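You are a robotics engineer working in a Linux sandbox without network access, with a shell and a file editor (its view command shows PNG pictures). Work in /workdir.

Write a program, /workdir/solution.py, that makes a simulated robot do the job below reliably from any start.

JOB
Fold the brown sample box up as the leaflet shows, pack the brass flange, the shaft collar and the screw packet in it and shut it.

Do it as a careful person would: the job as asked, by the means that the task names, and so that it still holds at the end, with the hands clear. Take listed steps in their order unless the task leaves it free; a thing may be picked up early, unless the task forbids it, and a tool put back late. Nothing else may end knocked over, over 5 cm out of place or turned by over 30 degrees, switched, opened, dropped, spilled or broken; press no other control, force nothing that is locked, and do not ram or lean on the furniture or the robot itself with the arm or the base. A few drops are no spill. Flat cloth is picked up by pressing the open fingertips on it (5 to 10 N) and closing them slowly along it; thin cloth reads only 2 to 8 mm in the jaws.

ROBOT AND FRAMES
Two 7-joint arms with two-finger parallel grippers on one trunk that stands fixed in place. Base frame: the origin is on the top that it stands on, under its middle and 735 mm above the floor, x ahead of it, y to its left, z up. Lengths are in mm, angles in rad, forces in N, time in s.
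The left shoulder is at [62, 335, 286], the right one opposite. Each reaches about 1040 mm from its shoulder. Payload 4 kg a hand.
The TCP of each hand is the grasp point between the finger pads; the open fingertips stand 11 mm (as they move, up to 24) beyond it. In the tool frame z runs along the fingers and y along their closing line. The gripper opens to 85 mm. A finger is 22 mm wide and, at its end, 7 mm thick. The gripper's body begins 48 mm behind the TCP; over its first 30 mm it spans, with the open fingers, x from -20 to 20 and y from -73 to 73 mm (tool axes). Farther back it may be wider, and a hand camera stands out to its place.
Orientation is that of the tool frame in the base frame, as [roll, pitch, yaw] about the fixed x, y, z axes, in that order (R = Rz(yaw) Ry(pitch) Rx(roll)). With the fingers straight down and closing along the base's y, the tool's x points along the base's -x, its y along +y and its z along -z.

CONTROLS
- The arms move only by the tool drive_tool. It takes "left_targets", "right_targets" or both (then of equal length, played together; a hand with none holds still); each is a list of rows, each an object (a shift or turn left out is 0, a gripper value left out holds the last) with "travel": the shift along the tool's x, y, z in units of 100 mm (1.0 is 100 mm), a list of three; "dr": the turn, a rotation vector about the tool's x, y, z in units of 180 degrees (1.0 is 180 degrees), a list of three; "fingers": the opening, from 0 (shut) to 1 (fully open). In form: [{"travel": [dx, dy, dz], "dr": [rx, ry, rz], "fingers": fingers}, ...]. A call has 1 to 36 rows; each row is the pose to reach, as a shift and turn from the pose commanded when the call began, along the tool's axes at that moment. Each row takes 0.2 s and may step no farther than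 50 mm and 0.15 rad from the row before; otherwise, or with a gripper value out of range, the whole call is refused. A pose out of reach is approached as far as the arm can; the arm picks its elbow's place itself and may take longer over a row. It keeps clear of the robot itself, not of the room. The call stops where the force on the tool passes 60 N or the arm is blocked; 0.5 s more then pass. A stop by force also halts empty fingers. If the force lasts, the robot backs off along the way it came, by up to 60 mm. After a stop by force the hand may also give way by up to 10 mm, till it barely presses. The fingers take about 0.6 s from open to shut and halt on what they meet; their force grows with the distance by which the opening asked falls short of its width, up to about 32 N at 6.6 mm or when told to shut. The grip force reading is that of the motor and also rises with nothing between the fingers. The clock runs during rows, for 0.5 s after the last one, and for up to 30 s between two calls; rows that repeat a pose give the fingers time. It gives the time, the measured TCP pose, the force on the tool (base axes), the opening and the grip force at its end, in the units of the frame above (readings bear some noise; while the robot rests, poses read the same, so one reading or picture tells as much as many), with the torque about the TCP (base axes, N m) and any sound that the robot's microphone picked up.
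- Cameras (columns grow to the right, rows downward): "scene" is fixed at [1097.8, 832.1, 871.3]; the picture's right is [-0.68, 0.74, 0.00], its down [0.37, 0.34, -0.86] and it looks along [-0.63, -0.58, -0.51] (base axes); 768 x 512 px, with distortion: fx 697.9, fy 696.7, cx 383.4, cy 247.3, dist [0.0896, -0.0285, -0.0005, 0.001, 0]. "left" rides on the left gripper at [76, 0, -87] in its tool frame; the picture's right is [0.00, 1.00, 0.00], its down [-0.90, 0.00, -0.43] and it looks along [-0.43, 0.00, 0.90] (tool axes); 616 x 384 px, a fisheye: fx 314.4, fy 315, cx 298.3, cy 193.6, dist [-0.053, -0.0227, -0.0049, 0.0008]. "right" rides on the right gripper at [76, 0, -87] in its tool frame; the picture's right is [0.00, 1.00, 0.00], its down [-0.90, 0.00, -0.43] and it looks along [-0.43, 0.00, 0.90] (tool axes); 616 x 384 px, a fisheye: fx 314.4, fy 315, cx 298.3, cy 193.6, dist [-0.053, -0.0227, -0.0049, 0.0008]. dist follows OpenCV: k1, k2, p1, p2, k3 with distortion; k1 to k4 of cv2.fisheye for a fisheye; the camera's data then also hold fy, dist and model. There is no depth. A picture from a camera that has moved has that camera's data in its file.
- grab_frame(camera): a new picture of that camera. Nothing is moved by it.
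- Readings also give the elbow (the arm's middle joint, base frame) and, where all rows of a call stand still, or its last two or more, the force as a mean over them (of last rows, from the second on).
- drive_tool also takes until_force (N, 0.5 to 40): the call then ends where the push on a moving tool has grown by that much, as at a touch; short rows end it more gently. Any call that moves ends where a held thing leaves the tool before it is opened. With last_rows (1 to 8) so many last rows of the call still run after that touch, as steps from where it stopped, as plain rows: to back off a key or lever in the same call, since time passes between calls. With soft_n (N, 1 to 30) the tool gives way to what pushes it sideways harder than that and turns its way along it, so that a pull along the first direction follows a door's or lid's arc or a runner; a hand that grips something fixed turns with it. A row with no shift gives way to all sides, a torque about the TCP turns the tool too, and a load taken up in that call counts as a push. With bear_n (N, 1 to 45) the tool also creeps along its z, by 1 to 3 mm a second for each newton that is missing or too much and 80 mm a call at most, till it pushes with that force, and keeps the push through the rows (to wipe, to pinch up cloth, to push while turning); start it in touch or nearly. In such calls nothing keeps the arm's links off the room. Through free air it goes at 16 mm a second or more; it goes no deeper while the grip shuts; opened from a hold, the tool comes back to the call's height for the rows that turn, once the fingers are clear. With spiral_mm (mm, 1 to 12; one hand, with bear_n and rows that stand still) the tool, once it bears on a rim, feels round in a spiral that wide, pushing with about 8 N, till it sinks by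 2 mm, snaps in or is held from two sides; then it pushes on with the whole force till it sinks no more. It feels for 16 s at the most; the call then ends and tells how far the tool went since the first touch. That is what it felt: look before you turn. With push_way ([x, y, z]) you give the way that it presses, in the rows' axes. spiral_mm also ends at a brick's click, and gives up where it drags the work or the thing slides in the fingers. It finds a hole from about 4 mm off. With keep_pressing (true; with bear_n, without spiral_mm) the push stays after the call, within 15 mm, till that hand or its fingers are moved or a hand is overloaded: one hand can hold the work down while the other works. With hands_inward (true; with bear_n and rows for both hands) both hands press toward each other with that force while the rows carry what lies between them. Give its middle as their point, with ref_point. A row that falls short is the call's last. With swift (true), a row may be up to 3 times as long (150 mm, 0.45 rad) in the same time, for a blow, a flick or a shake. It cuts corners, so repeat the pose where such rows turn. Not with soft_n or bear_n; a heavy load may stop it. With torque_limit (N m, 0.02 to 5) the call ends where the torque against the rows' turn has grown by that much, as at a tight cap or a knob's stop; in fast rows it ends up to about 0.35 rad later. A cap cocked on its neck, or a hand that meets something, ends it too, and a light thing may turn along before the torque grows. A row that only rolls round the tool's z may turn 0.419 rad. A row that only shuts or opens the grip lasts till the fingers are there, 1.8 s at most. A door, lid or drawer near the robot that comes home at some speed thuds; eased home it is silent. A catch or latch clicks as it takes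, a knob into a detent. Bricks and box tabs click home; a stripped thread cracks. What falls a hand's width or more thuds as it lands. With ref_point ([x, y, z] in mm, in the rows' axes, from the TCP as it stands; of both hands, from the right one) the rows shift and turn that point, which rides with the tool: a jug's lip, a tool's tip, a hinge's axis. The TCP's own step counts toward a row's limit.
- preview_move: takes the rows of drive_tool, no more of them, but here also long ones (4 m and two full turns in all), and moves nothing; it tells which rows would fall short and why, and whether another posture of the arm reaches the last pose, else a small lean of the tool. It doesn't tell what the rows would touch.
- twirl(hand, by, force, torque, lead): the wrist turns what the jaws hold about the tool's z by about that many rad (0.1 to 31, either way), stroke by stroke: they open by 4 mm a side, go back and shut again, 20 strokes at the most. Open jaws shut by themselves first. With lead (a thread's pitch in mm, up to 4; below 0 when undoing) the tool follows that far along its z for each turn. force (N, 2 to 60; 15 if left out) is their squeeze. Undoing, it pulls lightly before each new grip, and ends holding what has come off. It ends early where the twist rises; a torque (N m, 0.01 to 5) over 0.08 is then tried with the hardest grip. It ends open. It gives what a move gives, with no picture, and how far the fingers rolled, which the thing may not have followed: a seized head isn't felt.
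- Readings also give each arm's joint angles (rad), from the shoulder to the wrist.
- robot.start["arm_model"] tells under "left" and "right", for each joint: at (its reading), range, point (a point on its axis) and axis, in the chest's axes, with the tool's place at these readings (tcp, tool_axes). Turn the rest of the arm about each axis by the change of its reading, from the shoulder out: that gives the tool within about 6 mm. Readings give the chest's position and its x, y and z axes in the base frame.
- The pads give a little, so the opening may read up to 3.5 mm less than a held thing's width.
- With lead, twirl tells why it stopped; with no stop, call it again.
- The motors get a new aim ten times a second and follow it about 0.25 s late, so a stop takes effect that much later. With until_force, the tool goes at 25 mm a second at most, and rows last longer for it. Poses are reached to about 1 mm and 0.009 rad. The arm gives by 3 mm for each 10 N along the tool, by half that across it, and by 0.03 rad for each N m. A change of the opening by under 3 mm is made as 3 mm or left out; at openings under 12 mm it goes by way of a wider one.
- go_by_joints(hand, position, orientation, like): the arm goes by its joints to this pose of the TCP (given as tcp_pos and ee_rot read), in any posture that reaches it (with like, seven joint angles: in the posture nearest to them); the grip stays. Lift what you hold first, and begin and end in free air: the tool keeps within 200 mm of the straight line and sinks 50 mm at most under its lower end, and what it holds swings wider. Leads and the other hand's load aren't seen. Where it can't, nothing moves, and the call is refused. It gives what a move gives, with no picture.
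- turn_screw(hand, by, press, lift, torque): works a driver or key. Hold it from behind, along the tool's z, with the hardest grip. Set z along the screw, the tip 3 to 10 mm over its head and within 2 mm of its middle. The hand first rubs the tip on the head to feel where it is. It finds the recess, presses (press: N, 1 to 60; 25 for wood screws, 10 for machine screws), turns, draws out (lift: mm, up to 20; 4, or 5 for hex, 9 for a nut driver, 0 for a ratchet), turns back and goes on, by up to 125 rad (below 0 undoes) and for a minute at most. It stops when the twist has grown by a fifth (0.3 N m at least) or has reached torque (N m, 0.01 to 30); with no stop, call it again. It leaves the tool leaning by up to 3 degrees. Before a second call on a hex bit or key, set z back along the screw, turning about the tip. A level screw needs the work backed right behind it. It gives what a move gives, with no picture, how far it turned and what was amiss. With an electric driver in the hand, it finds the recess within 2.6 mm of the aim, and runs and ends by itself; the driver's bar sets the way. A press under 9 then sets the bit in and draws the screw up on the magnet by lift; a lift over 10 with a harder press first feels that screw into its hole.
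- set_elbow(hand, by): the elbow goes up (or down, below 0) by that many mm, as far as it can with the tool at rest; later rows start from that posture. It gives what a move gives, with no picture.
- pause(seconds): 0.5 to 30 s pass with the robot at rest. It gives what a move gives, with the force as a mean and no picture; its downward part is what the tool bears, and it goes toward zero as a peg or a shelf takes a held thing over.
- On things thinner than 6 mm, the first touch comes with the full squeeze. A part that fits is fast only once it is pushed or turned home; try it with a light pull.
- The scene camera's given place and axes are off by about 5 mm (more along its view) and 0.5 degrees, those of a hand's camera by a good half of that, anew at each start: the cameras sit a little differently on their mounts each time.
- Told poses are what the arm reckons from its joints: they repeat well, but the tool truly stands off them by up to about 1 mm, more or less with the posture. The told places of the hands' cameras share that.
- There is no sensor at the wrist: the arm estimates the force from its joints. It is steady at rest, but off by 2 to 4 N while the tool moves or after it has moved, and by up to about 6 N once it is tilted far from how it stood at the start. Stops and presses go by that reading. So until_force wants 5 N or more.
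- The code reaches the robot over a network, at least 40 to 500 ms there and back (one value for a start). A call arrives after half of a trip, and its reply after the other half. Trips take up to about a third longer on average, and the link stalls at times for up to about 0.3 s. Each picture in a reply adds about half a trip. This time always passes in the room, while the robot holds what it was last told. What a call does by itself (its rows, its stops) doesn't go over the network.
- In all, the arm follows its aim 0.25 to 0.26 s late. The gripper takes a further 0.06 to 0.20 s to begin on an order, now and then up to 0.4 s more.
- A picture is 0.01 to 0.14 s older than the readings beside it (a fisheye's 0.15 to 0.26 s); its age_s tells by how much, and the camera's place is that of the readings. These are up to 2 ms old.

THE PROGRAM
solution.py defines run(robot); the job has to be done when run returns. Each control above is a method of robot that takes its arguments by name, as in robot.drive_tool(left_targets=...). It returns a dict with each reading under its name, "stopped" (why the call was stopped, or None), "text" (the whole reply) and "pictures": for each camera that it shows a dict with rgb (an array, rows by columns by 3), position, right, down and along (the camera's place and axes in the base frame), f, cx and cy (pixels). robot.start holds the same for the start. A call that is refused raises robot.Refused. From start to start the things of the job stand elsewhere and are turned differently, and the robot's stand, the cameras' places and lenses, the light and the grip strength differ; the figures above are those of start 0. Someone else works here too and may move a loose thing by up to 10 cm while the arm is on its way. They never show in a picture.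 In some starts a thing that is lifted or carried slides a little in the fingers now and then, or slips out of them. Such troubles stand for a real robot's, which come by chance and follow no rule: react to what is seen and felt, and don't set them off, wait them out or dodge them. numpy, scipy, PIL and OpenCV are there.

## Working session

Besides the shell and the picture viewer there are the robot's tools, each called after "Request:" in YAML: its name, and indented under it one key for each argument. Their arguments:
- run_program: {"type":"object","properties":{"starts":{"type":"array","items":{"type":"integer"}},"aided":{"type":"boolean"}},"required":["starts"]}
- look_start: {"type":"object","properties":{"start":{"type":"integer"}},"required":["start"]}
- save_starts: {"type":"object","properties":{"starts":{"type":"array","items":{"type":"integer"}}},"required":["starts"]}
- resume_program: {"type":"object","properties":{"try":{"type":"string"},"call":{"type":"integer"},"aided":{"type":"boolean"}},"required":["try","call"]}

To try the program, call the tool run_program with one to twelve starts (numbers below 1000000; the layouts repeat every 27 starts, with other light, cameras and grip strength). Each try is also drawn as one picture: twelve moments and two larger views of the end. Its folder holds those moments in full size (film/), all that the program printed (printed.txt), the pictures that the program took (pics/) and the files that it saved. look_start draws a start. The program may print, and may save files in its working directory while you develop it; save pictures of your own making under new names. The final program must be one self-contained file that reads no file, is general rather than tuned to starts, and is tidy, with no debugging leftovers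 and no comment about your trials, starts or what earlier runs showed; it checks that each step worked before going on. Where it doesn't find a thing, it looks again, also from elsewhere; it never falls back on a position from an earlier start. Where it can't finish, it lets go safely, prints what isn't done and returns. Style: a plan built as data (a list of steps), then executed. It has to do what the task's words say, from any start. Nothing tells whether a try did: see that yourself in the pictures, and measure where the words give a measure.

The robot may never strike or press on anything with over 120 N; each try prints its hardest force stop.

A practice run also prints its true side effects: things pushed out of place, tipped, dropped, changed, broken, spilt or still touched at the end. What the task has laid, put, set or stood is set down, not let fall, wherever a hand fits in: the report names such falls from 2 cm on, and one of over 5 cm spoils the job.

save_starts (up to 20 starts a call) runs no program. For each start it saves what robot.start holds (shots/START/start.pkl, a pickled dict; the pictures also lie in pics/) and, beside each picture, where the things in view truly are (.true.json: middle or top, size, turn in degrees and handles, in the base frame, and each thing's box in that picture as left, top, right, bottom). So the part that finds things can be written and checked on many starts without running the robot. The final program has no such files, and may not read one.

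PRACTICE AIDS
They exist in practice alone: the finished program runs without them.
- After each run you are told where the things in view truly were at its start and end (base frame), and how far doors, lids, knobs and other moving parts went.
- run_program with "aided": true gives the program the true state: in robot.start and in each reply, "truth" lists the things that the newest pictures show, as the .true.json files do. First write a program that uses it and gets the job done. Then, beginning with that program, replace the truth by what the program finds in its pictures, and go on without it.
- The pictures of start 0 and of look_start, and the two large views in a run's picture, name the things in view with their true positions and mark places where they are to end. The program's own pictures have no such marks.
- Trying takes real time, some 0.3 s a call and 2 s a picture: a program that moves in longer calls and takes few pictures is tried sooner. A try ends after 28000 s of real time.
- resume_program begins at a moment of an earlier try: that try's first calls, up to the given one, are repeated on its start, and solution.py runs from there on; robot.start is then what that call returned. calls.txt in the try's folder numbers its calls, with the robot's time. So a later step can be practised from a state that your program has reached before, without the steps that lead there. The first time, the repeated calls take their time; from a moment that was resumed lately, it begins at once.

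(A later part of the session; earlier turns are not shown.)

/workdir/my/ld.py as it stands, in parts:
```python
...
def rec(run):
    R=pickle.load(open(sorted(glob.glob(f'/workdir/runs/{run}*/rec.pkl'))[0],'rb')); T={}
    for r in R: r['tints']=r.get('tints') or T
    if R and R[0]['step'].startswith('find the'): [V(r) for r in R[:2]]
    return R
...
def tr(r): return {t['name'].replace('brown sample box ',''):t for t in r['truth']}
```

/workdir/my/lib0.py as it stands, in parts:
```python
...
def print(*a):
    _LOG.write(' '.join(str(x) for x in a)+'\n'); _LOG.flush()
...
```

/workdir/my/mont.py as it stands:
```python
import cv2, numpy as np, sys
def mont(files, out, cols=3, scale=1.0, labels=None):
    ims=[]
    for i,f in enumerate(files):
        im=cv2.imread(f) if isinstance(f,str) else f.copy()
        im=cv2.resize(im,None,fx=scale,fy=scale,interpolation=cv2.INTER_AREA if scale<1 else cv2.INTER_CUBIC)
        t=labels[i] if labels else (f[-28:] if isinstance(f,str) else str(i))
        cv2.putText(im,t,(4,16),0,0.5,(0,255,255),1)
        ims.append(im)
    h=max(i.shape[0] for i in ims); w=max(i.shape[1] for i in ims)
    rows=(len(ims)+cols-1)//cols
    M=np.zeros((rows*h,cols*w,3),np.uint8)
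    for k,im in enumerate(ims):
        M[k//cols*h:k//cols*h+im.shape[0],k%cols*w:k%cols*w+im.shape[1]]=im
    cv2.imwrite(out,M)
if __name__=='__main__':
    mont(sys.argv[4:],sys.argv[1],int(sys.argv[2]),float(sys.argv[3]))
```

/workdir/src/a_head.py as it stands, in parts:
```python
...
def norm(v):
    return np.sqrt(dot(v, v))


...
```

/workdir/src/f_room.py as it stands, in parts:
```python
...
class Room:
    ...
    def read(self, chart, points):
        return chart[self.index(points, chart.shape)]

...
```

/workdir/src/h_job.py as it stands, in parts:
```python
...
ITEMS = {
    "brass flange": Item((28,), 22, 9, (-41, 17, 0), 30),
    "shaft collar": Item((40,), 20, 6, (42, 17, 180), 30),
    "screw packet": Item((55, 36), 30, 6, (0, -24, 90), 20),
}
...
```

```bash
cd /workdir; cat src/dev.py src/x1.py; ls my runs | head -150; nproc
```

```text
# ---- dev hooks
import pickle, time
np.set_printoptions(precision=1, suppress=True, linewidth=200)
LOG=open('log.txt','w'); REC=[]; TRUTH={}; D={'step':'','calls':0,'t0':time.time()}
def log(*a): print(*a,file=LOG,flush=True)
def short(n): return ''.join(w[0] for w in n.split())
class Spy:
    def __init__(s,r): s._r=r; s.Refused=r.Refused; s.start=r.start
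    def __getattr__(s,n):
        def f(**k):
            r=getattr(s._r,n)(**k); D['calls']+=1; D['t']=r.get('t',D.get('t'))
            if n=='grab_frame':
                D['truth']=r.get('truth') or []
                for t in D['truth']: TRUTH[t['name'].replace('brown sample box ','')]=t
            else:
                if r['stopped']: log('   STOP',D['calls'],n,r['stopped'][:90])
                if 'short by' in r['text']: log('   SHORT',D['calls'],[l for l in r['text'].split('\n') if 'short by' in l][0][:160])
                if 'heard' in r['text']: log('   HEARD',D['calls'],[l for l in r['text'].split('\n') if 'heard' in l][0][:80])
                if n=='set_elbow': D['elbows']=D.get('elbows',0)+1
                if n=='go_by_joints': log('  ',n,k['hand'],np.round(r[k['hand']+'_joint angles'],2).tolist())
                for h in HANDS:
                    q=np.array(r[h+'_joint angles'])
                    if h+'_targets' in k:
                        if q[1]<0.03 or abs(q[6])>2.9 or abs(q[4])>2.6 or abs(q[2])>1.3: log('   JOINTS',D['calls'],h,q.round(2).tolist())
                        D['fmax']=max(D.get('fmax',0),norm(np.array(r[h+'_wrist_force'])))
            return r
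        return f
def true_angles(): return {n:t['now'] for n,t in TRUTH.items() if 'now' in t}
_view=Job.view
def view(s,c):
    v=_view(s,c); v.n=len(REC)
    REC.append(dict(camera=c,pic={k:x for k,x in v.picture.items() if k!='rgb'},jpg=cv2.imencode('.png',v.picture['rgb'])[1],truth=D['truth'],step=D['step'],place=s.place,angles=dict(s.angles),items=dict(s.items),mounts={k:m.copy() for k,m in s.mounts.items()},balls=v.in_the_way,tints=dict(s.tints),call=D['calls']))
    return v
Job.view=view
def err(s):
    b=TRUTH.get('brown sample box')
    return np.r_[s.place[:2]-b['centre'][:2],wrap(s.place[2]-b['yaw'])] if b else ''
_fit=fit_box
def fit_box(*a,**k):
    f=_fit(*a,**k); D['fits']=D.get('fits','')+f' {len(f.found)}/{len(f.missed)}/{f.spread:.2f}'; return f
def wrap_method(name,after):
    f=getattr(Job,name)
    def g(s,*a):
        r=f(s,*a); after(s,r,*a); return r
    g.__name__=name; setattr(Job,name,g)
def fits(): return D.pop('fits','')
wrap_method('locate',lambda s,r,v,*sh: log('  loc',D['calls'],f'v{len(REC)-1}',s.place,'err',err(s),f'moved {r:.1f}',fits()))
wrap_method('find',lambda s,r,n,v=(): log('  find',D['calls'],f'v{len(REC)-1}',n[6:],r,'err',r[:2]-TRUTH[n]['centre'][:2] if n in TRUTH else '',wrap(2*(r[2]-TRUTH[n]['yaw']+90))/2 if 'pack' in n and n in TRUTH else ''))
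wrap_method('calibrate',lambda s,r: log('  cal',s.place,'err',err(s),fits(),s.mounts['left'].round(2).tolist(),s.mounts['right'].round(2).tolist()))
wrap_method('survey',lambda s,r: log('  survey',s.place,'err',err(s),fits()))
wrap_method('bring',lambda s,r,k: log('  way',D['calls'],[w is r[0] for w in s.planner.folds[k].ways].index(True),r[1],'margin %.0f'%s.planner.fold_margins(k,s.place[None]).max()))
_judge=Job.judge
def judge(s,fold):
    try: _judge(s,fold)
    finally: log('  true',{short(n):int(a) for n,a in true_angles().items() if abs(a)>2},'\n  mine',{short(n):int(a) for n,a in s.angles.items()},'fmax %.0f'%D.pop('fmax',0))
Job.judge=judge
def before(name,text):
    f=getattr(Job,name)
    def g(s,*a): log('  '+name,D['calls'],text(s,*a)); return f(s,*a)
    setattr(Job,name,g)
before('transfer',lambda s,n,g,a,b,fl:f'{n[6:]} {g.hand} lean {g.lean} w {g.width} {a} -> {b}')
before('slide',lambda s,sl:f'{sl.hand} {sl.grip.p[0]:.0f} n={len(sl.places)} -> {sl.places[-1]}')
before('drag',lambda s,sl:f'-> {sl.places[-1]}')
_drive=Arms.drive
def drive(s,h,rows,o):
    n=_drive(s,h,rows,o); m=s.measured(h); d=m.p-rows[-1].p; a=norm(Rotation.from_matrix(m.R.T@rows[-1].R).as_rotvec(degrees=True))
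    if tip_of(m)[2]>80 and (norm(d)>1 or a>.7): log('  mine sync',D['calls'],h,d,'%.1f'%a)
    return n
Arms.drive=drive
STATES={}
def staged(i,what,f):
    def g(job,*a):
        D['step']=what; log(f"{what} [call {D['calls']} t={D.get('t',0):.0f} real={time.time()-D['t0']:.0f}]")
        STATES[D['calls']]=pickle.dumps((i,{k:v for k,v in job.__dict__.items() if k not in('room','arms','planner','overviews')},{h:tuple(p) for h,p in job.arms.told.items()},D.get('plan'),TRUTH))
        pickle.dump(STATES,open('states.pkl','wb'))
        if what==STOP_AT: raise SystemExit
        try: r=getattr(job,f.__name__)(*a)
        except Trouble as e: log('  TROUBLE',D['calls'],str(e)[:90]); raise
        if f.__name__=='lay_out':
            p=job.planner; pickle.dump((job.room.table.astype('f4'),job.room.tall.astype('f4'),job.room.field.astype('f2'),[f.name for f in p.folds],p.onward),open('plan.pkl','wb'))
        return r
    return g
STOP_AT=None
PLAN=[(w,staged(i,w,f),*a) for i,(w,f,*a) in enumerate(PLAN)]
_run=run
def run(robot):
    try: _run(Spy(robot))
    except SystemExit: pass
    finally: pickle.dump(REC,open('rec.pkl','wb'))
def resume0(robot,run,v,call):
    r=pickle.load(open(f'/workdir/runs/{run}/rec.pkl','rb'))[v]; j=Job(Spy(robot)); j.place,j.angles,j.items=r['place'],r['angles'],r['items']; j.mounts.update(r['mounts']); j.note_things(); D['calls']=call; return j
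def resume(robot,run,call,replan=False):
    i,state,told,plan,truth=pickle.loads(pickle.load(open(f'/workdir/runs/{run}/states.pkl','rb'))[call]); TRUTH.update(truth)
    j=Job(Spy(robot)); j.__dict__.update(state); j.arms.told={h:Pose(*p) for h,p in told.items()}; D['calls']=call; D['plan']=plan or run; j.note_things()
    j.room.table,j.room.tall,field,names,onward=pickle.load(open(f"/workdir/runs/{D['plan']}/plan.pkl",'rb')); j.room.field=field.astype('f4')
    p=j.planner=Planner.__new__(Planner); p.room,p.costs,p.grips,p.onward=j.room,{},{},onward
    folds=[next(f for f in FOLDS if f.name==n) for n in names]; p.work_back(folds,(),0)
    for k in range(len(folds)): p.grips[k]=list(product(HANDS,pinches(p.before[k]))) or [(None,None)]
    if replan: p.work_back(folds,range(max(0,PLAN[i][2] if 'fold the' in PLAN[i][0] else TRAY_FOLDS),len(folds)),np.zeros(len(PLACES)))
    return j,i
def go_on(run_name,call,stop=None,replan=False):
    def run(robot):
        global Job,PLAN,STOP_AT
        j,i=resume(robot,run_name,call,replan); Job=lambda r:j; PLAN=PLAN[i:]; STOP_AT=stop
        try: _run(None)
        except SystemExit: pass
        finally: pickle.dump(REC,open('rec.pkl','wb'))
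    return run
def ang(): return ' '.join(f'{short(n)}={a:.0f}' for n,a in true_angles().items() if abs(a)>.4)
def tplace(): b=TRUTH['brown sample box']; return np.r_[b['centre'][:2],b['yaw']]
def watch(j,k,fine=(),upto=None,pick=None):
    ways=FOLDS[k].ways; m=way_margins(j.room,ways,j.place[None])[...,0]; i,w=pick or np.unravel_index(np.argmax(m.clip(None,14)),m.shape)
    way=ways[i]; A=j.arms; hands={'work':HANDS[w],'hold':HANDS[1-w]}; j.hover(hands,way); log(FOLDS[k].name,len(ways),i,w,'%.0f'%m.max())
    play(j,hands,way[:upto],fine); return hands
def play(j,hands,way,fine=()):
    A=j.arms; old={}
    for n,st in enumerate(way):
        h=hands[st.role]; P=[carried(p,j.place) for p in st.poses]
        for part in ([[p] for p in P] if n in fine else [P]):
            try: A.move(h,part,st.step)
            except Trouble as e: log('TROUBLE',str(e)[:60])
            F=turn(-UP*j.place[2])@A.reply[h+'_wrist_force']; o=A.reply[h+'_opening']; t=in_box_frame(tip_of(A.measured(h)),j.place)
            if not st.press:
                j.view(hands['work']); now={short(a):round(b) for a,b in true_angles().items()}; now['|']=str(tplace().astype(int))
                log(f"#{D['calls']} s{n}{st.role[0]} v{len(REC)-1}",t.round().astype(int),'F',F.round().astype(int),f'o{o:.0f}',' '.join(f'{a}={b}' for a,b in now.items() if old.get(a,0)!=b)); old=now
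        if st.press: A.press(h,st.press); j.view(h) if n else 0; log('  pressed',in_box_frame(tip_of(A.measured(h)),j.place),A.reply[h+'_wrist_force'],ang() if n else '')
        if st.dwell: A.wait(st.dwell)
def saving(f):
    def run(robot):
        try: f(robot)
        finally: pickle.dump(REC,open('rec.pkl','wb'))
    return run
TRIES=4

def quick(j,hands,way,off=(0,0),see=()):
    A=j.arms; place=within((*off,0),j.place)
    for n,st in enumerate(way):
        h=hands[st.role]
        try: A.move(h,[carried(p,place) for p in st.poses],st.step)
        except Trouble as e: log('TROUBLE',str(e)[:60])
        if st.press: A.press(h,st.press)
        F=turn(-UP*j.place[2])@A.reply[h+'_wrist_force']; o=A.reply[h+'_opening']; t=in_box_frame(tip_of(A.measured(h)),place)
        if n in see: j.view(hands['work'])
        log(f"s{n}{st.role[0]}",t.round().astype(int),'F',F.round().astype(int),f'o{o:.0f}',' '.join(w for w in ang().split() if w[:2] in SHOW) if n in see else '')
        if st.dwell: A.wait(st.dwell)
SHOW=('fw','wt','iw')
@saving
def run(robot):
    j,i=resume(robot,'071_start40',57); A=j.arms; j.place=np.array([258.5,40.3,20.5]); way=j.planner.folds[1].ways[4]; h='left'
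    A.told={k:A.measured(k) for k in HANDS}; A.told[h]=carried(way[2].poses[-1],j.place)
    def st(n):
        j.view(h); log(n,in_box_frame(tip_of(A.measured(h)),j.place),'told',in_box_frame(tip_of(A.told[h]),j.place),'hold',in_box_frame(tip_of(A.measured('right')),j.place),'F',turn(-UP*j.place[2])@A.reply[h+'_wrist_force'],turn(-UP*j.place[2])@A.reply['right_wrist_force'],ang(),tplace())
    st('pre')
    for n,p in enumerate(way[3].poses[:5]): A.move(h,[carried(p,j.place)]); st(n)
my:
a.png
b.png
cam.py
clear.py
e1.py
e10.py
e11.py
e12.py
e13.py
e14.py
e15.py
e16.py
e17.py
e18.py
e19.py
e2.py
e20.py
e21.py
e22.py
e23.py
e3.py
e4.py
e5.py
e6.py
e7.py
e8.py
e9.py
kin.py
l.sh
last.sh
ld.py
leaf1.png
lg.sh
lib0.py
m1.png
m2.png
m3.png
mk.sh
mock.py
mont.py
off.py
ops.py
ov.py
patch.py
sum.sh
t1.py
t10.py
t11.py
t12.py
t13.py
t14.py
t15.py
t16.py
t17.py
t18.py
t2.py
t3.py
t4.py
t5.py
t6.py
t7.py
t8.py
t9.py
top.py
vw.py

runs:
002_start1
004_start20
005_start26
006_start20
007_start20
008_start20
009_start20
010_start20
011_start20
012_start20
013_start20
014_start20
015_start20
016_start20
017_start20
018_start20
019_start20
020_start20
021_start20
022_start20
023_start20
024_start20
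025_start20
026_start20
027_start20
028_start20
029_start20
030_start20
031_start20
032_start20
033_start20
034_start20
035_start20
036_start20
037_start20
038_start20
039_start20
040_start20
041_start20
042_start20
043_start20
044_start12
044_start19
044_start2
045_start12
045_start23
045_start26
045_start3
047_start12
047_start2
047_start23
047_start26
048_start24
049_start24
050_start24
051_start24
052_start24
053_start0
053_start1
053_start24
053_start3
053_start5
053_start9
054_start24
055_start24
056_start24
057_start24
058_start24
059_start24
060_start24
061_start24
062_start24
063_start12
064_start13
064_start2
064_start22
064_start23
064_start24
064_start7
065_start24
066_start24
067_start24
2
```

Request:
resume_program:
  try: "071_start40"
  call: 83
  aided: true

```text
start 40: the program ran to its end; ended at 197 s after 11 calls; force stops 0; side effects: sample box is still touched; picture: runs/076_start40/film.png
truly, at the start (base frame, mm): brown sample box middle [193.0, 44.0, 2.0], turned 75.0 degrees; brass flange middle [202.0, -171.0, 9.0], turned -125.0 degrees; brown sample box inside top [191.0, 44.0, 3.0], turned 75.0 degrees; shaft collar middle [33.0, -203.0, 9.0], turned 30.0 degrees; screw packet middle [210.0, 239.0, 9.0], turned 148.0 degrees; brown sample box right front ear middle [303.0, 116.0, 2.0], turned to -0.0 degrees (shut 90.0, open 0.0); brown sample box right side middle [219.0, 139.0, 2.0], turned to -0.0 degrees (shut 90.0, open 0.0); brown sample box inner wall middle [324.0, 8.0, 2.0], turned to -0.0 degrees (shut 90.0, open 0.0); brown sample box wall top middle [299.0, 15.0, 2.0], turned to -0.0 degrees (shut 90.0, open 0.0); brown sample box front wall middle [274.0, 21.0, 2.0], turned to -0.0 degrees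 (shut 90.0, open 0.0); brown sample box left front ear middle [250.0, -75.0, 2.0], turned to -0.0 degrees (shut 90.0, open 0.0); brown sample box right back ear middle [138.0, 161.0, 2.0], turned to 0.0 degrees (shut 90.0, open 0.0); brown sample box left side middle [167.0, -52.0, 2.0], turned to -0.0 degrees (shut 90.0, open 0.0); brown sample box back wall middle [112.0, 66.0, 2.0], turned to -0.0 degrees (shut 90.0, open 0.0); brown sample box right lid wing middle [56.0, 173.0, 2.0], turned to 0.0 degrees (shut 90.0, open 0.0)
truly, at the end (base frame, mm): brown sample box middle [262.0, 42.0, 2.0], turned 20.0 degrees; brass flange middle [202.0, -171.0, 9.0], turned -125.0 degrees; brown sample box inside top [261.0, 44.0, 3.0], turned 20.0 degrees; shaft collar middle [33.0, -203.0, 9.0], turned 30.0 degrees; screw packet middle [300.0, 439.0, 9.0], turned 120.0 degrees; brown sample box front wall middle [291.0, -37.0, 2.0], turned to 0.1 degrees (shut 90.0, open 0.0); brown sample box left side middle [169.0, 9.0, 2.0], turned to 0.0 degrees (shut 90.0, open 0.0); brown sample box wall top middle [300.0, -61.0, 2.0], turned to -0.0 degrees (shut 90.0, open 0.0); brown sample box right side middle [334.0, 68.0, 24.0], turned to 89.9 degrees (shut 90.0, open 0.0); brown sample box right front ear middle [374.0, -6.0, 24.0], turned to -25.7 degrees (shut 90.0, open 0.0); brown sample box inner wall middle [308.0, -85.0, 2.0], turned to -0.0 degrees (shut 90.0, open 0.0); brown sample box left front ear middle [198.0, -73.0, 2.0], turned to 0.1 degrees (shut 90.0, open 0.0); brown sample box left back ear middle [141.0, 87.0, 2.0], turned to 0.1 degrees (shut 90.0, open 0.0); brown sample box back wall middle [233.0, 122.0, 2.0], turned to -0.0 degrees (shut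 90.0, open 0.0); brown sample box right back ear middle [317.0, 148.0, 24.0], turned to -25.7 degrees (shut 90.0, open 0.0); brown sample box left lid wing middle [122.0, 168.0, 2.0], turned to 0.0 degrees (shut 90.0, open 0.0)
truly, parts that move: brown sample box right front ear turns from 90 (shut) to 0 (open) degrees: -0 at the start, -25.7 to -0 on the way, -25.7 at the end; brown sample box right side turns from 90 (shut) to 0 (open) degrees: -0 at the start, -0 to 90.5 on the way, 89.9 at the end; brown sample box inner wall turns from 90 (shut) to 0 (open) degrees: -0 at the start, -0 to -0 on the way, -0 at the end; brown sample box wall top turns from 90 (shut) to 0 (open) degrees: -0 at the start, -0 to -0 on the way, -0 at the end; brown sample box front wall turns from 90 (shut) to 0 (open) degrees: -0 at the start, -0 to 0.1 on the way, 0.1 at the end; brown sample box left front ear turns from 90 (shut) to 0 (open) degrees: -0 at the start, -0 to 0.1 on the way, 0.1 at the end; brown sample box right back ear turns from 90 (shut) to 0 (open) degrees: 0 at the start, -25.7 to 0 on the way, -25.7 at the end; brown sample box left side turns from 90 (shut) to 0 (open) degrees: -0 at the start, -0 to 12.9 on the way, 0 at the end
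```

```bash
cd /workdir; cat runs/076_start40/log.txt; sed -n 55,95p runs/071_start40/calls.txt | cut -c1-160; grep -n "" runs/071_start40/log.txt | sed -n 1,60p | cut -c1-200
```

```text
pre [-129.7    1.4    1.2] told [-125.5    0.     0.9] hold [ 15.1 -43.8   5. ] F [-9.1  3.3  1.5] [-2.9 -1.  28.9] rfe=-26 rs=90 rbe=-26 [261.  42.  20.]
0 [-128.7    1.8    5.2] told [-125.5   -0.     5.1] hold [ 15.6 -43.7   5.1] F [-9.1  1.7 -0.6] [-2.4 -1.1 28.9] rfe=-26 rs=90 rbe=-26 ls=5 [262.  42.  20.]
1 [-128.2    1.6    8.8] told [-125.1    0.     9. ] hold [ 15.6 -43.7   5.1] F [-6.   2.8 -1.5] [-2.4 -1.  28.8] rfe=-26 rs=90 rbe=-26 ls=9 [262.  42.  20.]
2 [-127.4    1.4   12.4] told [-124.3    0.    12.9] hold [ 15.7 -43.6   5.2] F [-5.4  2.1 -2. ] [-2.3 -1.  28.7] rfe=-26 rs=90 rbe=-26 ls=13 [262.  42.  20.]
3 [-121.9    0.7   17.3] told [-123.    -0.    16.7] hold [ 15.7 -43.6   5.1] F [0.5 0.5 0.1] [-2.2 -1.  28.6] rfe=-26 rs=90 rbe=-26 [262.  42.  20.]
4 [-120.7   -0.3   20.7] told [-121.4    0.    20.3] hold [ 15.7 -43.6   5.1] F [-1.  -0.2 -1.9] [-2.2 -0.9 28.6] rfe=-26 rs=90 rbe=-26 [262.  42.  20.]
55 146.1 s drive_tool
56 146.2 s grab_frame
57 146.3 s grab_frame
58 148.9 s drive_tool
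59 150.7 s drive_tool
60 150.8 s grab_frame
61 153.6 s drive_tool
62 154.4 s drive_tool
63 155.8 s drive_tool
64 157.0 s drive_tool
65 160.3 s drive_tool
66 161.5 s drive_tool
67 162.5 s drive_tool
68 164.1 s drive_tool
69 168.8 s drive_tool
70 168.9 s grab_frame
71 170.6 s drive_tool
72 172.1 s drive_tool
73 172.2 s grab_frame
74 174.1 s drive_tool
75 181.8 s drive_tool
76 183.7 s set_elbow
77 183.7 s grab_frame
78 183.8 s grab_frame
79 185.8 s drive_tool
80 187.6 s drive_tool
81 187.7 s grab_frame
82 189.7 s drive_tool
83 191.3 s drive_tool
84 195.0 s drive_tool
85 196.8 s drive_tool
86 222.3 s pause
87 224.7 s drive_tool
88 225.9 s drive_tool
89 225.9 s grab_frame
90 226.1 s grab_frame
91 227.4 s drive_tool
92 228.4 s drive_tool
93 236.7 s drive_tool
94 237.5 s drive_tool
95 237.6 s grab_frame
1:unfold the arms [call 0 t=0 real=3]
2:find the blank and the items [call 6 t=21 real=14]
3:  find 14 v3 flange [ 202. -170.    0.] err [0. 1.] 
4:  find 14 v3 collar [  26. -204.    0.] err [-7. -1.] 
5:  find 14 v3 packet [203.5 242.3  57. ] err [-6.5  3.3] -1.0238723754882812
6:  survey [189.4  44.5  72.4] err [-3.6  0.5 -2.6]  307/93/0.34
7:check the cameras [call 14 t=31 real=34]
8:  mine sync 15 left [-0.7  0.8 -0.1] 0.3
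9:  mine sync 24 left [ 0.6 -1.7 -0.2] 0.3
10:  cal [193.5  43.6  74.5] err [ 0.5 -0.4 -0.5]  368/1/0.21 128/3/0.47 68/1/0.90 215/0/0.28 185/2/0.34 1308/6/0.21 [4.54, -2.35, -0.94, -0.1, 0.37, -0.16] [-1.79, -1.79, -0.86, 0.18, -0.08, -0.18]
11:choose where to fold [call 26 t=52 real=55]
12:fold the right side [call 26 t=52 real=128]
13:  transfer 26 packet left lean 20 w 36 [203.5 242.3 237. ] -> [300. 440. 210.]
14:  find 29 v8 packet [209.3 239.2  57.5] err [-0.7  0.2] -0.47119140625
15:  mine sync 38 left [-1.6  0.7 -0.2] 0.4
16:  find 40 v9 packet [299.4 439.2  29.7] err [-0.6  0.2] -0.25511741638183594
17:  way 40 4 left margin 31
18:  loc 45 v11 [193.4  43.5  74.4] err [ 0.4 -0.5 -0.6] moved 0.2  246/0/0.18
19:  mine sync 55 right [  0.3   0.  -10.6] 0.6
20:  loc 57 v14 [193.3  42.3  75.6] err [ 1.3 -0.7 -0.4] moved 3.1  288/4/0.19 287/4/0.20
21:  true {'rfe': -25, 'rs': 90, 'rbe': -25} 
22:  mine {'rs': 92, 'rfe': -24, 'rbe': -26} fmax 31
23:fold the left side [call 57 t=146 real=208]
24:  slide 57 right 76 n=7 -> [260.  40.  20.]
25:  mine sync 58 left [0.2 1.4 0.8] 0.5
26:  loc 60 v15 [194.1  42.7  75.6] err [ 2.1 -0.3 -0.4] moved 0.9  178/1/0.29
27:  mine sync 61 left [-0.4 -1.   0.8] 0.4
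28:  mine sync 69 left [-1.1 -0.5 -1.8] 0.6
29:  mine sync 71 left [0.4 1.3 0.8] 0.5
30:  loc 73 v17 [259.5  40.3  20.2] err [ 0.5 -0.7  0.2] moved 0.8  323/1/0.21
31:  way 73 4 left margin 16
32:  mine sync 75 left [-0.4 -0.7 -2.5] 0.1
33:  loc 78 v19 [258.5  40.3  20.5] err [-0.5 -0.7  0.5] moved 1.2  222/3/0.26
34:  mine sync 88 right [ -0.9  -1.6 -12.6] 0.6
35:  loc 90 v22 [260.2  41.4  19.8] err [-0.8 -0.6 -0.2] moved 2.6  136/126/0.28 225/7/0.23
36:  true {'rfe': -25, 'rs': 89, 'rbe': -25} 
37:  mine {'rs': 87, 'rfe': -25, 'rbe': -26, 'ls': 0, 'lfe': 0, 'lbe': 0} fmax 31
38:  TROUBLE 90 the left side stands at 0 degrees only
39:  mine sync 92 right [1.2 0.3 0.8] 0.2
40:  mine sync 93 left [ 0.3 -0.9 -0.7] 0.2
41:  mine sync 96 left [-0.3  0.4  0.9] 0.3
42:  loc 98 v24 [261.2  40.7  19.6] err [ 0.2 -1.3 -0.4] moved 1.4  318/2/0.22
43:  mine sync 99 right [-0.6 -0.9 -0.2] 0.3
44:  find 100 v25 flange [ 206. -172.    0.] err [ 4. -1.] 
45:  find 102 v26 collar [  32. -202.    0.] err [-1.  1.] 
46:  mine sync 103 left [2.  0.4 1.3] 0.4
47:  find 104 v27 packet [299.  439.7  30.3] err [-1.   0.7] 0.2564411163330078
48:fold the left side [call 104 t=250 real=299]
49:  way 104 4 left margin 18
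50:  mine sync 105 right [ 0.5  0.4 -1. ] 0.3
51:  mine sync 106 left [ 0.5 -0.8 -3. ] 0.6
52:  loc 109 v29 [260.3  41.4  19.9] err [-0.7 -0.6 -0.1] moved 1.3  224/8/0.26
53:  mine sync 119 right [ -0.6  -0.2 -12.1] 0.6
54:  loc 121 v32 [262.5  42.7  19.5] err [-1.5 -0.3 -0.5] moved 2.7  257/12/0.25 259/13/0.25
55:  true {'rfe': -25, 'rs': 89, 'rbe': -25, 'lfe': -27, 'ls': 91, 'lbe': -27} 
56:  mine {'rs': 87, 'rfe': -25, 'rbe': -27, 'ls': 94, 'lfe': -26, 'lbe': -26} fmax 31
57:fold the right front ear [call 121 t=304 real=361]
58:  way 121 5 right margin 16
59:  mine sync 122 left [-0.1 -1.  -0.8] 0.4
60:  loc 126 v34 [263.2  42.5  19.9] err [-0.8 -0.5 -0.1] moved 1.3  219/3/0.24
```

```bash
cd /workdir; cat my/sum.sh my/l.sh; grep -l "slipped\|left the tool" runs/*/log.txt | tr '\n' ' '; grep -h "slipped" runs/*/log.txt; for s in 39 45; do echo == $s; grep -v "mine sync" runs/071_start$s/log.txt | grep -A200 "^pack the brass" | cut -c1-170 | head -48; done
```

```text
for d in /workdir/runs/$1_*; do echo "=== $(basename $d)"; grep -v -E "^  (loc|find|cal|survey|way|mine)|^(unfold|find the|check the|choose)|JOINTS" $d/log.txt | sed -e "s/[{}',]//g; s/: /=/g; s/  */ /g; s/real=[0-9]*//; s/^fold the //" | cut -c1-${2:-130}; done
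cat /workdir/runs/$1*/log.txt | grep -v "mine sync" | sed "s/[{}',]//g; s/: /=/g; s/  */ /g" | cut -c1-${2:-130}
runs/012_start20/log.txt runs/016_start20/log.txt runs/025_start20/log.txt runs/026_start20/log.txt runs/031_start20/log.txt runs/051_start24/log.txt runs/052_start24/log.txt runs/053_start5/log.txt runs/058_start24/log.txt runs/060_start24/log.txt runs/064_start24/log.txt runs/064_start7/log.txt runs/071_start40/log.txt runs/071_start46/log.txt runs/071_start49/log.txt == 39
pack the brass flange [call 257 t=586 real=755]
  transfer 257 flange left lean 0 w 28 [326. 182.  60.] -> [292.8 -92.1 160.1]
  find 259 v65 flange [326. 182.   0.] err [-1.  0.] 
  TROUBLE 267 the box has been moved
   STOP 269 drive_tool stopped in row 6 (left hand): the force on the tool changed by as much as was asked; the c
  loc 284 v70 [131.3 -38.8 183.6] err [ 0.3 -0.8  0.6] moved 143.5  19/137/7.67 132/1/0.43
  find 288 v72 flange [229.5 -42.7   0. ] err [-1.5 -2.7] 
  find 290 v73 collar [219.6 179.7   0. ] err [-1.4 -0.3] 
  loc 315 v83 [132.  -37.3 183.3] err [1.  0.7 0.3] moved 1.9  198/0/0.45
  find 319 v85 flange [229.5 -42.7   0. ] err [-1.5 -2.7] 
  find 321 v86 collar [219.6 179.7   0. ] err [-1.4 -0.3] 
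  loc 348 v96 [132.  -37.5 183.1] err [1.  0.5 0.1] moved 0.5  175/1/0.44
  find 353 v98 flange [231.5 -42.7   0. ] err [ 0.5 -2.7] 
  find 355 v99 collar [221.6 179.7   0. ] err [ 0.6 -0.3] 
== 45
pack the brass flange [call 295 t=656 real=839]
  transfer 295 flange left lean 0 w 28 [419.8 340.8 135. ] -> [211.6  71.2  18.8]
  find 298 v73 flange [419.8 340.8   0. ] err [-0.2  0.8] 
  TROUBLE 302 the brass flange is not rightly in the fingers
  loc 311 v75 [256.2  67.2  18.9] err [-0.8  0.2 -0.1] moved 1.2  370/0/0.28
  find 313 v76 flange [423.8 342.8   0. ] err [ 0.8 -0.2] 
  find 315 v77 collar [340. 384.   0.] err [-4.  4.] 
  find 320 v78 packet [ 197.2 -559.6   31. ] err [0.2 2.4] 0.9637565612792969
pack the brass flange [call 320 t=718 real=915]
  transfer 320 flange left lean 0 w 28 [423.8 342.8 135. ] -> [211.9  70.   18.9]
  find 323 v79 flange [421.8 342.8   0. ] err [-1.2 -0.2] 
  TROUBLE 331 the box has been moved
   STOP 332 drive_tool stopped in row 6 (left hand): the force on the tool changed by as much as was asked; the c
  loc 349 v84 [198.  165.2  26.2] err [-1.   1.2  0.2] moved 115.5  14/268/8.60 213/0/0.30
  find 354 v86 flange [287.1  97.3   0. ] err [ 0.1 -0.7] 
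  find 357 v87 collar [340. 382.   0.] err [-4.  2.] 
  find 361 v88 packet [ 197.3 -559.5   31. ] err [0.3 2.5] 0.9637546539306641
pack the brass flange [call 361 t=814 real=1023]
  transfer 361 flange right lean 0 w 28 [287.1  97.3 120. ] -> [153.7 162.3  26.2]
  find 366 v89 flange [287.1  99.3   0. ] err [0.1 1.3] 
  find 379 v91 flange [155.7 160.3   0. ] err [ 2.7 -1.7] 
pack the shaft collar [call 379 t=859 real=1067]
  transfer 379 collar right lean 20 w 40 [340. 382. 255.] -> [228.1 199.  206.2]
  find 381 v92 collar [342. 382.   0.] err [-2.  2.] 
  find 394 v94 collar [224.8 198.3   0. ] err [-2.2 -0.7] 
pack the screw packet [call 394 t=877 real=1081]
  transfer 394 packet right lean 0 w 55 [ 197.3 -559.5  211. ] -> [ 200. -560.  210.]
   JOINTS 396 right [-0.07, 0.6, 1.38, 2.38, -0.84, 0.83, -0.55]
  find 398 v95 packet [ 198.3 -561.1   31. ] err [1.3 0.9] 0.9637565612792969
   STOP 405 drive_tool stopped in row 4 (right hand): the force on the tool changed by as much as was asked; the 
  find 409 v96 packet [ 199.3 -559.5   29.7] err [1.3 1.5] -0.25511741638183594
  transfer 409 packet right lean 0 w 55 [ 199.3 -559.5  209.7] -> [208.6 143.6 116.2]
  find 412 v97 packet [ 199.4 -559.5   29.7] err [1.4 1.5] -0.25511741638183594
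  TROUBLE 417 no free way for the right hand
   STOP 418 drive_tool stopped in row 5 (right hand): the force on the tool changed by as much as was asked; the 
  loc 428 v99 [197.3 167.2  27.2] err [-2.7  0.2  0.2] moved 3.2  304/0/0.25
  find 432 v100 flange [151.7 164.3   0. ] err [-1.3  2.3] 
  find 434 v101 collar [222.8 200.3   0. ] err [-4.2  1.3] 
  find 438 v102 packet [ 198.4 -558.2   30.1] err [0.4 2.8] 0.06858634948730469
pack the screw packet [call 438 t=992 real=1178]
  transfer 438 packet right lean 0 w 55 [ 198.4 -558.2  210.1] -> [ 200. -560.  210.]
  find 441 v103 packet [ 199.9 -559.8   29.7] err [1.9 1.2] -0.25511741638183594
  find 452 v104 packet [ 200.  -560.3   29.7] err [1.  0.7] -0.25511741638183594
  transfer 452 packet right lean 0 w 55 [ 200.  -560.3  209.7] -> [208.3 145.8 117.2]
  find 455 v105 packet [ 200.1 -560.1   29.7] err [1.1 0.9] -0.25511741638183594
  TROUBLE 460 no free way for the right hand
   STOP 461 drive_tool stopped in row 5 (right hand): the force on the tool changed by as much as was asked; the 
  loc 470 v107 [198.  167.8  27.4] err [-2.   0.8  0.4] moved 1.0  298/0/0.26
```

```bash
cd /workdir; cat my/ld.py my/vw.py my/ov.py my/mock.py; ls runs | tail -22 | tr '\n' ' '
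```

```text
import sys,time,pickle,json,glob,os
sys.path.insert(0,'/workdir/my')
from cam import load
from top import things
from mont import mont
for f in sorted(glob.glob('/workdir/src/[a-h]_*.py')): exec(compile(open(f).read(),f,'exec'))
np.set_printoptions(precision=1,suppress=True,linewidth=170)
def survey(run):
    TT={}; M={c:np.zeros(6) for c in('left','right','scene')}
    return [View(c,p,M,TT,np.vstack([ROBOT]+[arm_balls(h,Pose(*told[h])) for h in HANDS])) for c,p,tr,told in pickle.load(open(f'/workdir/runs/{run}/survey.pkl','rb'))]
def rec(run):
    R=pickle.load(open(sorted(glob.glob(f'/workdir/runs/{run}*/rec.pkl'))[0],'rb')); T={}
    for r in R: r['tints']=r.get('tints') or T
    if R and R[0]['step'].startswith('find the'): [V(r) for r in R[:2]]
    return R
def V(r,M=None):
    v=View(r['camera'],dict(r['pic'],rgb=cv2.imdecode(r['jpg'],1)),M or r['mounts'],r['tints'],r['balls']); v.r=r; return v
def bgr(r): return cv2.imdecode(r['jpg'],1)[...,::-1].copy()
def tr(r): return {t['name'].replace('brown sample box ',''):t for t in r['truth']}
import sys; A=sys.argv[1:]; sys.argv=sys.argv[:1]
exec(open('/workdir/my/ld.py').read())
R=rec(A[0]); ims=[]
for a in A[1:]:
    im=bgr(R[int(a)]); cv2.putText(im,a,(8,24),0,.8,(0,255,255),2); ims.append(im)
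n=2 if len(ims)<=4 else 3
while len(ims)%n: ims.append(0*ims[0])
cv2.imwrite('/workdir/my/a.png',np.vstack([np.hstack(ims[i:i+n]) for i in range(0,len(ims),n)]))
import sys; A=sys.argv[1:]; sys.argv=sys.argv[:1]
exec(open('/workdir/my/ld.py').read())
def proj(v,P):
    pos,ax=v.eye(); x,y,z=((P-pos)@ax).T; o=np.hypot(x,y)+1e-9; a=np.arctan2(o,z); k=v.picture['dist']; s=a*np.polyval([*k[::-1],1],a**2)
    return np.c_[v.picture['cx']+v.picture['f']*s*x/o,v.picture['cy']+v.picture['fy']*s*y/o],a<1.1
def overlay(r,true=False,place=None,angles=None):
    v=V(r); im=cv2.resize(bgr(r),None,fx=1.5,fy=1.5); T=tr(r); b=T.get('brown sample box')
    place=place if place is not None else np.r_[b['centre'][:2],b['yaw']] if true and b else r['place']
    ang=angles or ({**r['angles'],**{n:t['now'] for n,t in T.items() if 'now' in t}} if true else r['angles'])
    for n,F in panel_frames(ang).items():
        for z in (0,CARD):
            p,ok=proj(v,placed(rim(n,2.5,z)[0]@F.T,place))
            for q in p[ok]:
                u,w=((q+.5)*1.5-.5).round().astype(int)
                if 0<=u<im.shape[1] and 0<=w<im.shape[0]: im[w,u]=(255,0,0) if z else (0,0,255)
    return im
if __name__=='__main__':
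    R=rec(A[0]); ims=[]
    for a in A[1:]:
        r=R[int(a.rstrip('t'))]; im=overlay(r,a.endswith('t')); cv2.putText(im,a+r['camera'][0],(8,24),0,.8,(0,255,255),2); ims.append(im)
    if len(ims)%2 and len(ims)>1: ims.append(0*ims[0])
    cv2.imwrite('/workdir/my/a.png',np.vstack([np.hstack(ims[i:i+2]) for i in range(0,len(ims),2)]))
import sys; ARGS=sys.argv[1:]; sys.argv=sys.argv[:1]
exec(open('/workdir/my/t5.py').read())
class Mock:
    class Refused(Exception): pass
    def __init__(s,n):
        s.start=pickle.load(open(f'/workdir/shots/{n}/start.pkl','rb')); s.r=dict(s.start); s.calls=s.rows=s.pics=0; s.width=None; s.high=0
    def out(s): s.calls+=1; return dict(s.r,text='',stopped=None)
    def drive_tool(s,**k):
        for h in HANDS:
            if h+'_targets' in k:
                R=Rotation.from_euler('xyz',s.r[h+'_ee_rot']).as_matrix(); p=np.array(s.r[h+'_tcp_pos']); t=k[h+'_targets'][-1]; s.rows+=len(k[h+'_targets'])
                p=p+R@np.array(t['travel'])*100; R=R@turn(np.array(t['dr'])*180)
                s.r[h+'_tcp_pos']=p; s.r[h+'_ee_rot']=Rotation.from_matrix(R).as_euler('xyz'); s.r[h+'_opening']=max(t['fingers']*85,s.width or 0)
                w=wrist_of(Pose(p,R,0)); s.r[h+'_elbow']=w-FOREARM*forearm_of(h,w)[0]; s.r[h+'_joint angles']=[0,.3,0,1,0,1,0]; s.high=max(s.high,s.job.arms.told[h].p[2]*0+tip_of(Pose(p,R,s.width or 0))[2] if len(s.job.arms.load[h]) else 0)
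        return s.out()
    def pause(s,**k): return s.out()
    set_elbow=pause
class MJ(Job):
    def view(s,c): s.arms.robot.pics+=1
    def survey(s):
        s.overview(0); T=things(s.n); b=T['brown sample box']; s.place=np.array([*b['centre'][:2],b['yaw']]); r=fake_room(s.n); s.room.__dict__.update(r.__dict__)
        for n in ITEMS: s.items[n]=np.array([*T[n]['centre'][:2],T[n]['yaw']-90 if 'packet' in n else 0])
        s.note_things()
    def confirm(s,h): pass
    def calibrate(s): s.look_round(1); s.look_round(0)
    def lay_out(s):
        f=f'/tmp/plan{s.n}.pkl'
        if os.path.exists(f): s.planner=pickle.load(open(f,'rb')); s.planner.room=s.room
        else:
            Job.lay_out(s); s.planner.room=None; pickle.dump(s.planner,open(f,'wb')); s.planner.room=s.room
    def locate(s,v,o=None,n={}): s.angles={**s.angles,**n}; s.note_things(); return 0
    def find(s,n,v=()):
        if s.tg is not None and s.tg[1]: s.items[n]=s.tg[0]
        if s.tg is not None: s.tg[1]=True
        s.note_things(); return s.items[n]
    def transfer(s,n,g,a,b,fl):
        print(f' <{n[6:9]} {g.hand[0]} lean{np.degrees(np.arccos(-g.pose.R[2,2])):.0f} {b[:2].astype(int) if not fl else "box"}>',end=''); s.arms.robot.width=g.width; s.tg=[b,False]
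        try: Job.transfer(s,n,g,a,b,fl)
        finally: s.arms.robot.width=None; s.tg=None
    def slide(s,sl): print(' slide',sl.places[-1].astype(int),end=''); Job.slide(s,sl)
    def drag(s,sl): print(' drag',end=''); Job.drag(s,sl)
_route=Arms.route
def route(s,h,a,g):
    t=time.time(); r=_route(s,h,a,g); g=g[0]
    if r and time.time()-t>1.5: print(' (%.0fs)'%(time.time()-t),end='')
    def d(p): return f'{tip_of(p).astype(int)} b{bearing_of(h,p):.0f} r{norm((wrist_of(p)-SHOULDER[h])[:2]):.0f} roll{roll_of(h,p):.0f} lean{np.degrees(np.arccos(-p.R[2,2])):.0f}'
    if r is None and os.environ.get('V'): print('\n   FAIL',h,'load',len(s.load[h]),d(a),s.leeway(h,[a]).astype(int),'->',d(g),s.leeway(h,[g]).astype(int),'direct',s.leeway(h,glide(h,a,g)).astype(int),'other',tip_of(s.told[OTHER[h]]).astype(int),'%.1fs'%(time.time()-t))
    if r and len(s.load[h]): s.robot.high=max(s.robot.high,max(tip_of(p._replace(gap=40))[2] for p in r))
    return r
Arms.route=route
search_box=lambda v,a,around,*r: np.array(around)
for n in map(int,ARGS):
    t=time.time(); m=Mock(n); j=MJ(m); j.n=n; m.job=j; j.tg=None; print(n,end=':')
    for name,f,*a in PLAN:
        try: getattr(j,f.__name__)(*a)
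        except Trouble as e: print(' !!',name,e,end=''); break
    print(' | high %.0f'%m.high,m.calls,m.rows,m.pics,'%.0fs'%(time.time()-t),flush=True)
064_start23 064_start24 064_start7 065_start24 066_start24 067_start24 068_start24 069_start24 070_start24 071_start27 071_start29 071_start39 071_start40 071_start43 071_start45 071_start46 071_start49 072_start40 073_start40 074_start40 075_start40 076_start40 
```

```bash
cd /workdir; cat > my/t20.py <<'EOF'
import sys; A=sys.argv[1:]; sys.argv=sys.argv[:1]
exec(open('/workdir/my/ld.py').read())
for run in A:
    R=rec(run); last={}; print(run)
    for i,r in enumerate(R):
        for n,t in tr(r).items():
            if n in ITEMS:
                c=np.array([*t['centre'],t['yaw']])
                if n not in last or norm(c[:3]-last[n][0][:3])>6: print('  ',n[6:],'v',i,'call',r['call'],c,'prev seen v',last.get(n,[0,0])[1],r['step'])
                last[n]=(c,i)
EOF
python my/t20.py 071_start39; grep -v "mine sync" runs/071_start39/log.txt | grep "transfer\|find\|TROUBLE\|STOP" | head -20 | cut -c1-150; cat my/t5.py | head -40
```

```text
071_start39
   flange v 0 call 10 [186. -14.   9.  20.] prev seen v 0 find the blank and the items
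   collar v 0 call 10 [ 81. -37.   9. -78.] prev seen v 0 find the blank and the items
   packet v 0 call 10 [  23. -464.    9.  -78.] prev seen v 0 find the blank and the items
   flange v 13 call 50 [ 327.  182.    9. -144.] prev seen v 12 fold the right side
   collar v 15 call 62 [221. 180.   9. -63.] prev seen v 14 fold the right side
   flange v 66 call 267 [231. -40.  25. -44.] prev seen v 65 pack the brass flange
   flange v 67 call 274 [231. -40.   9. -44.] prev seen v 66 pack the brass flange
   packet v 74 call 293 [ -23. -416.    9. -143.] prev seen v 73 pack the brass flange
   packet v 77 call 300 [ -30. -403.    9. -152.] prev seen v 76 pack the brass flange
   packet v 90 call 332 [ -35. -392.    9. -157.] prev seen v 89 pack the brass flange
find the blank and the items [call 8 t=23 real=16]
  find 16 v3 flange [190. -14.   0.] err [4. 0.] 
  find 24 v7 collar [ 80. -36.   0.] err [-1.  1.] 
  find 24 v7 packet [  24.6 -464.5   12.5] err [ 1.6 -0.5] 0.5288076400756836
  transfer 36 flange left lean 0 w 28 [190. -14.  15.] -> [320. 180. 210.]
  find 39 v12 flange [192. -14.   0.] err [6. 0.] 
  find 50 v13 flange [326. 182.   0.] err [-1.  0.] 
  transfer 50 collar left lean 20 w 40 [ 80. -36. 315.] -> [220. 180. 330.]
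  find 52 v14 collar [ 80. -38.   0.] err [-1. -1.] 
   STOP 58 drive_tool stopped in row 4 (left hand): the force on the tool changed by as much as was asked; the c
  find 62 v15 collar [219.6 179.7   0. ] err [-1.4 -0.3] 
  transfer 257 flange left lean 0 w 28 [326. 182.  60.] -> [292.8 -92.1 160.1]
  find 259 v65 flange [326. 182.   0.] err [-1.  0.] 
  TROUBLE 267 the box has been moved
   STOP 269 drive_tool stopped in row 6 (left hand): the force on the tool changed by as much as was asked; the c
  find 288 v72 flange [229.5 -42.7   0. ] err [-1.5 -2.7] 
  find 290 v73 collar [219.6 179.7   0. ] err [-1.4 -0.3] 
  find 319 v85 flange [229.5 -42.7   0. ] err [-1.5 -2.7] 
  find 321 v86 collar [219.6 179.7   0. ] err [-1.4 -0.3] 
  find 353 v98 flange [231.5 -42.7   0. ] err [ 0.5 -2.7] 
exec(open('/workdir/my/ld.py').read())
def fake_room(s,edge=None):
    T=things(s); r=Room(); X,Y=r.cells[...,0],r.cells[...,1]; B=T['brown sample box']['yaw']<0
    table=(X<(500 if B else edge or 300))&(X>(-120 if B else -260))&(Y>-600)&(Y<(400 if B else 560))
    tall=np.zeros_like(table)
    if B:
        L=T.get('leaflet',{'centre':[400,-350],'yaw':-90}); q=(r.cells-[*L['centre'][:2],0])@turn(UP*L['yaw']); tall=(abs(q[...,0])<210)&(abs(q[...,1])<97)
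    r.table=-distance_to(table); r.tall=distance_to(tall)
    r.field=np.minimum(r.field,np.maximum(r.tall[...,None].astype('f4'),r.heights-TALLEST)); r.tall=np.minimum(r.tall,FARTHEST-X)
    return r
def show(P,place):
    for k,f in enumerate(P.folds):
        for sl in P.slides(k,place):
            place=sl.places[-1]; print(' [',sl.hand,len(sl.places),place.astype(int),end=']')
        m=P.fold_margins(k,place[None]); print('',''.join(w[0] for w in f.name.split()),'%.0f'%m.max(),end=';')
    print()
if __name__=='__main__':
  for s in map(int,sys.argv[1:]):
    t=time.time(); r=fake_room(s); b=things(s)["brown sample box"]; place=np.array([*b["centre"][:2],b["yaw"]]); P=Planner(r,FOLDS,place)
    print(s,place,'%.0f s'%(time.time()-t)); show(P,place)
```

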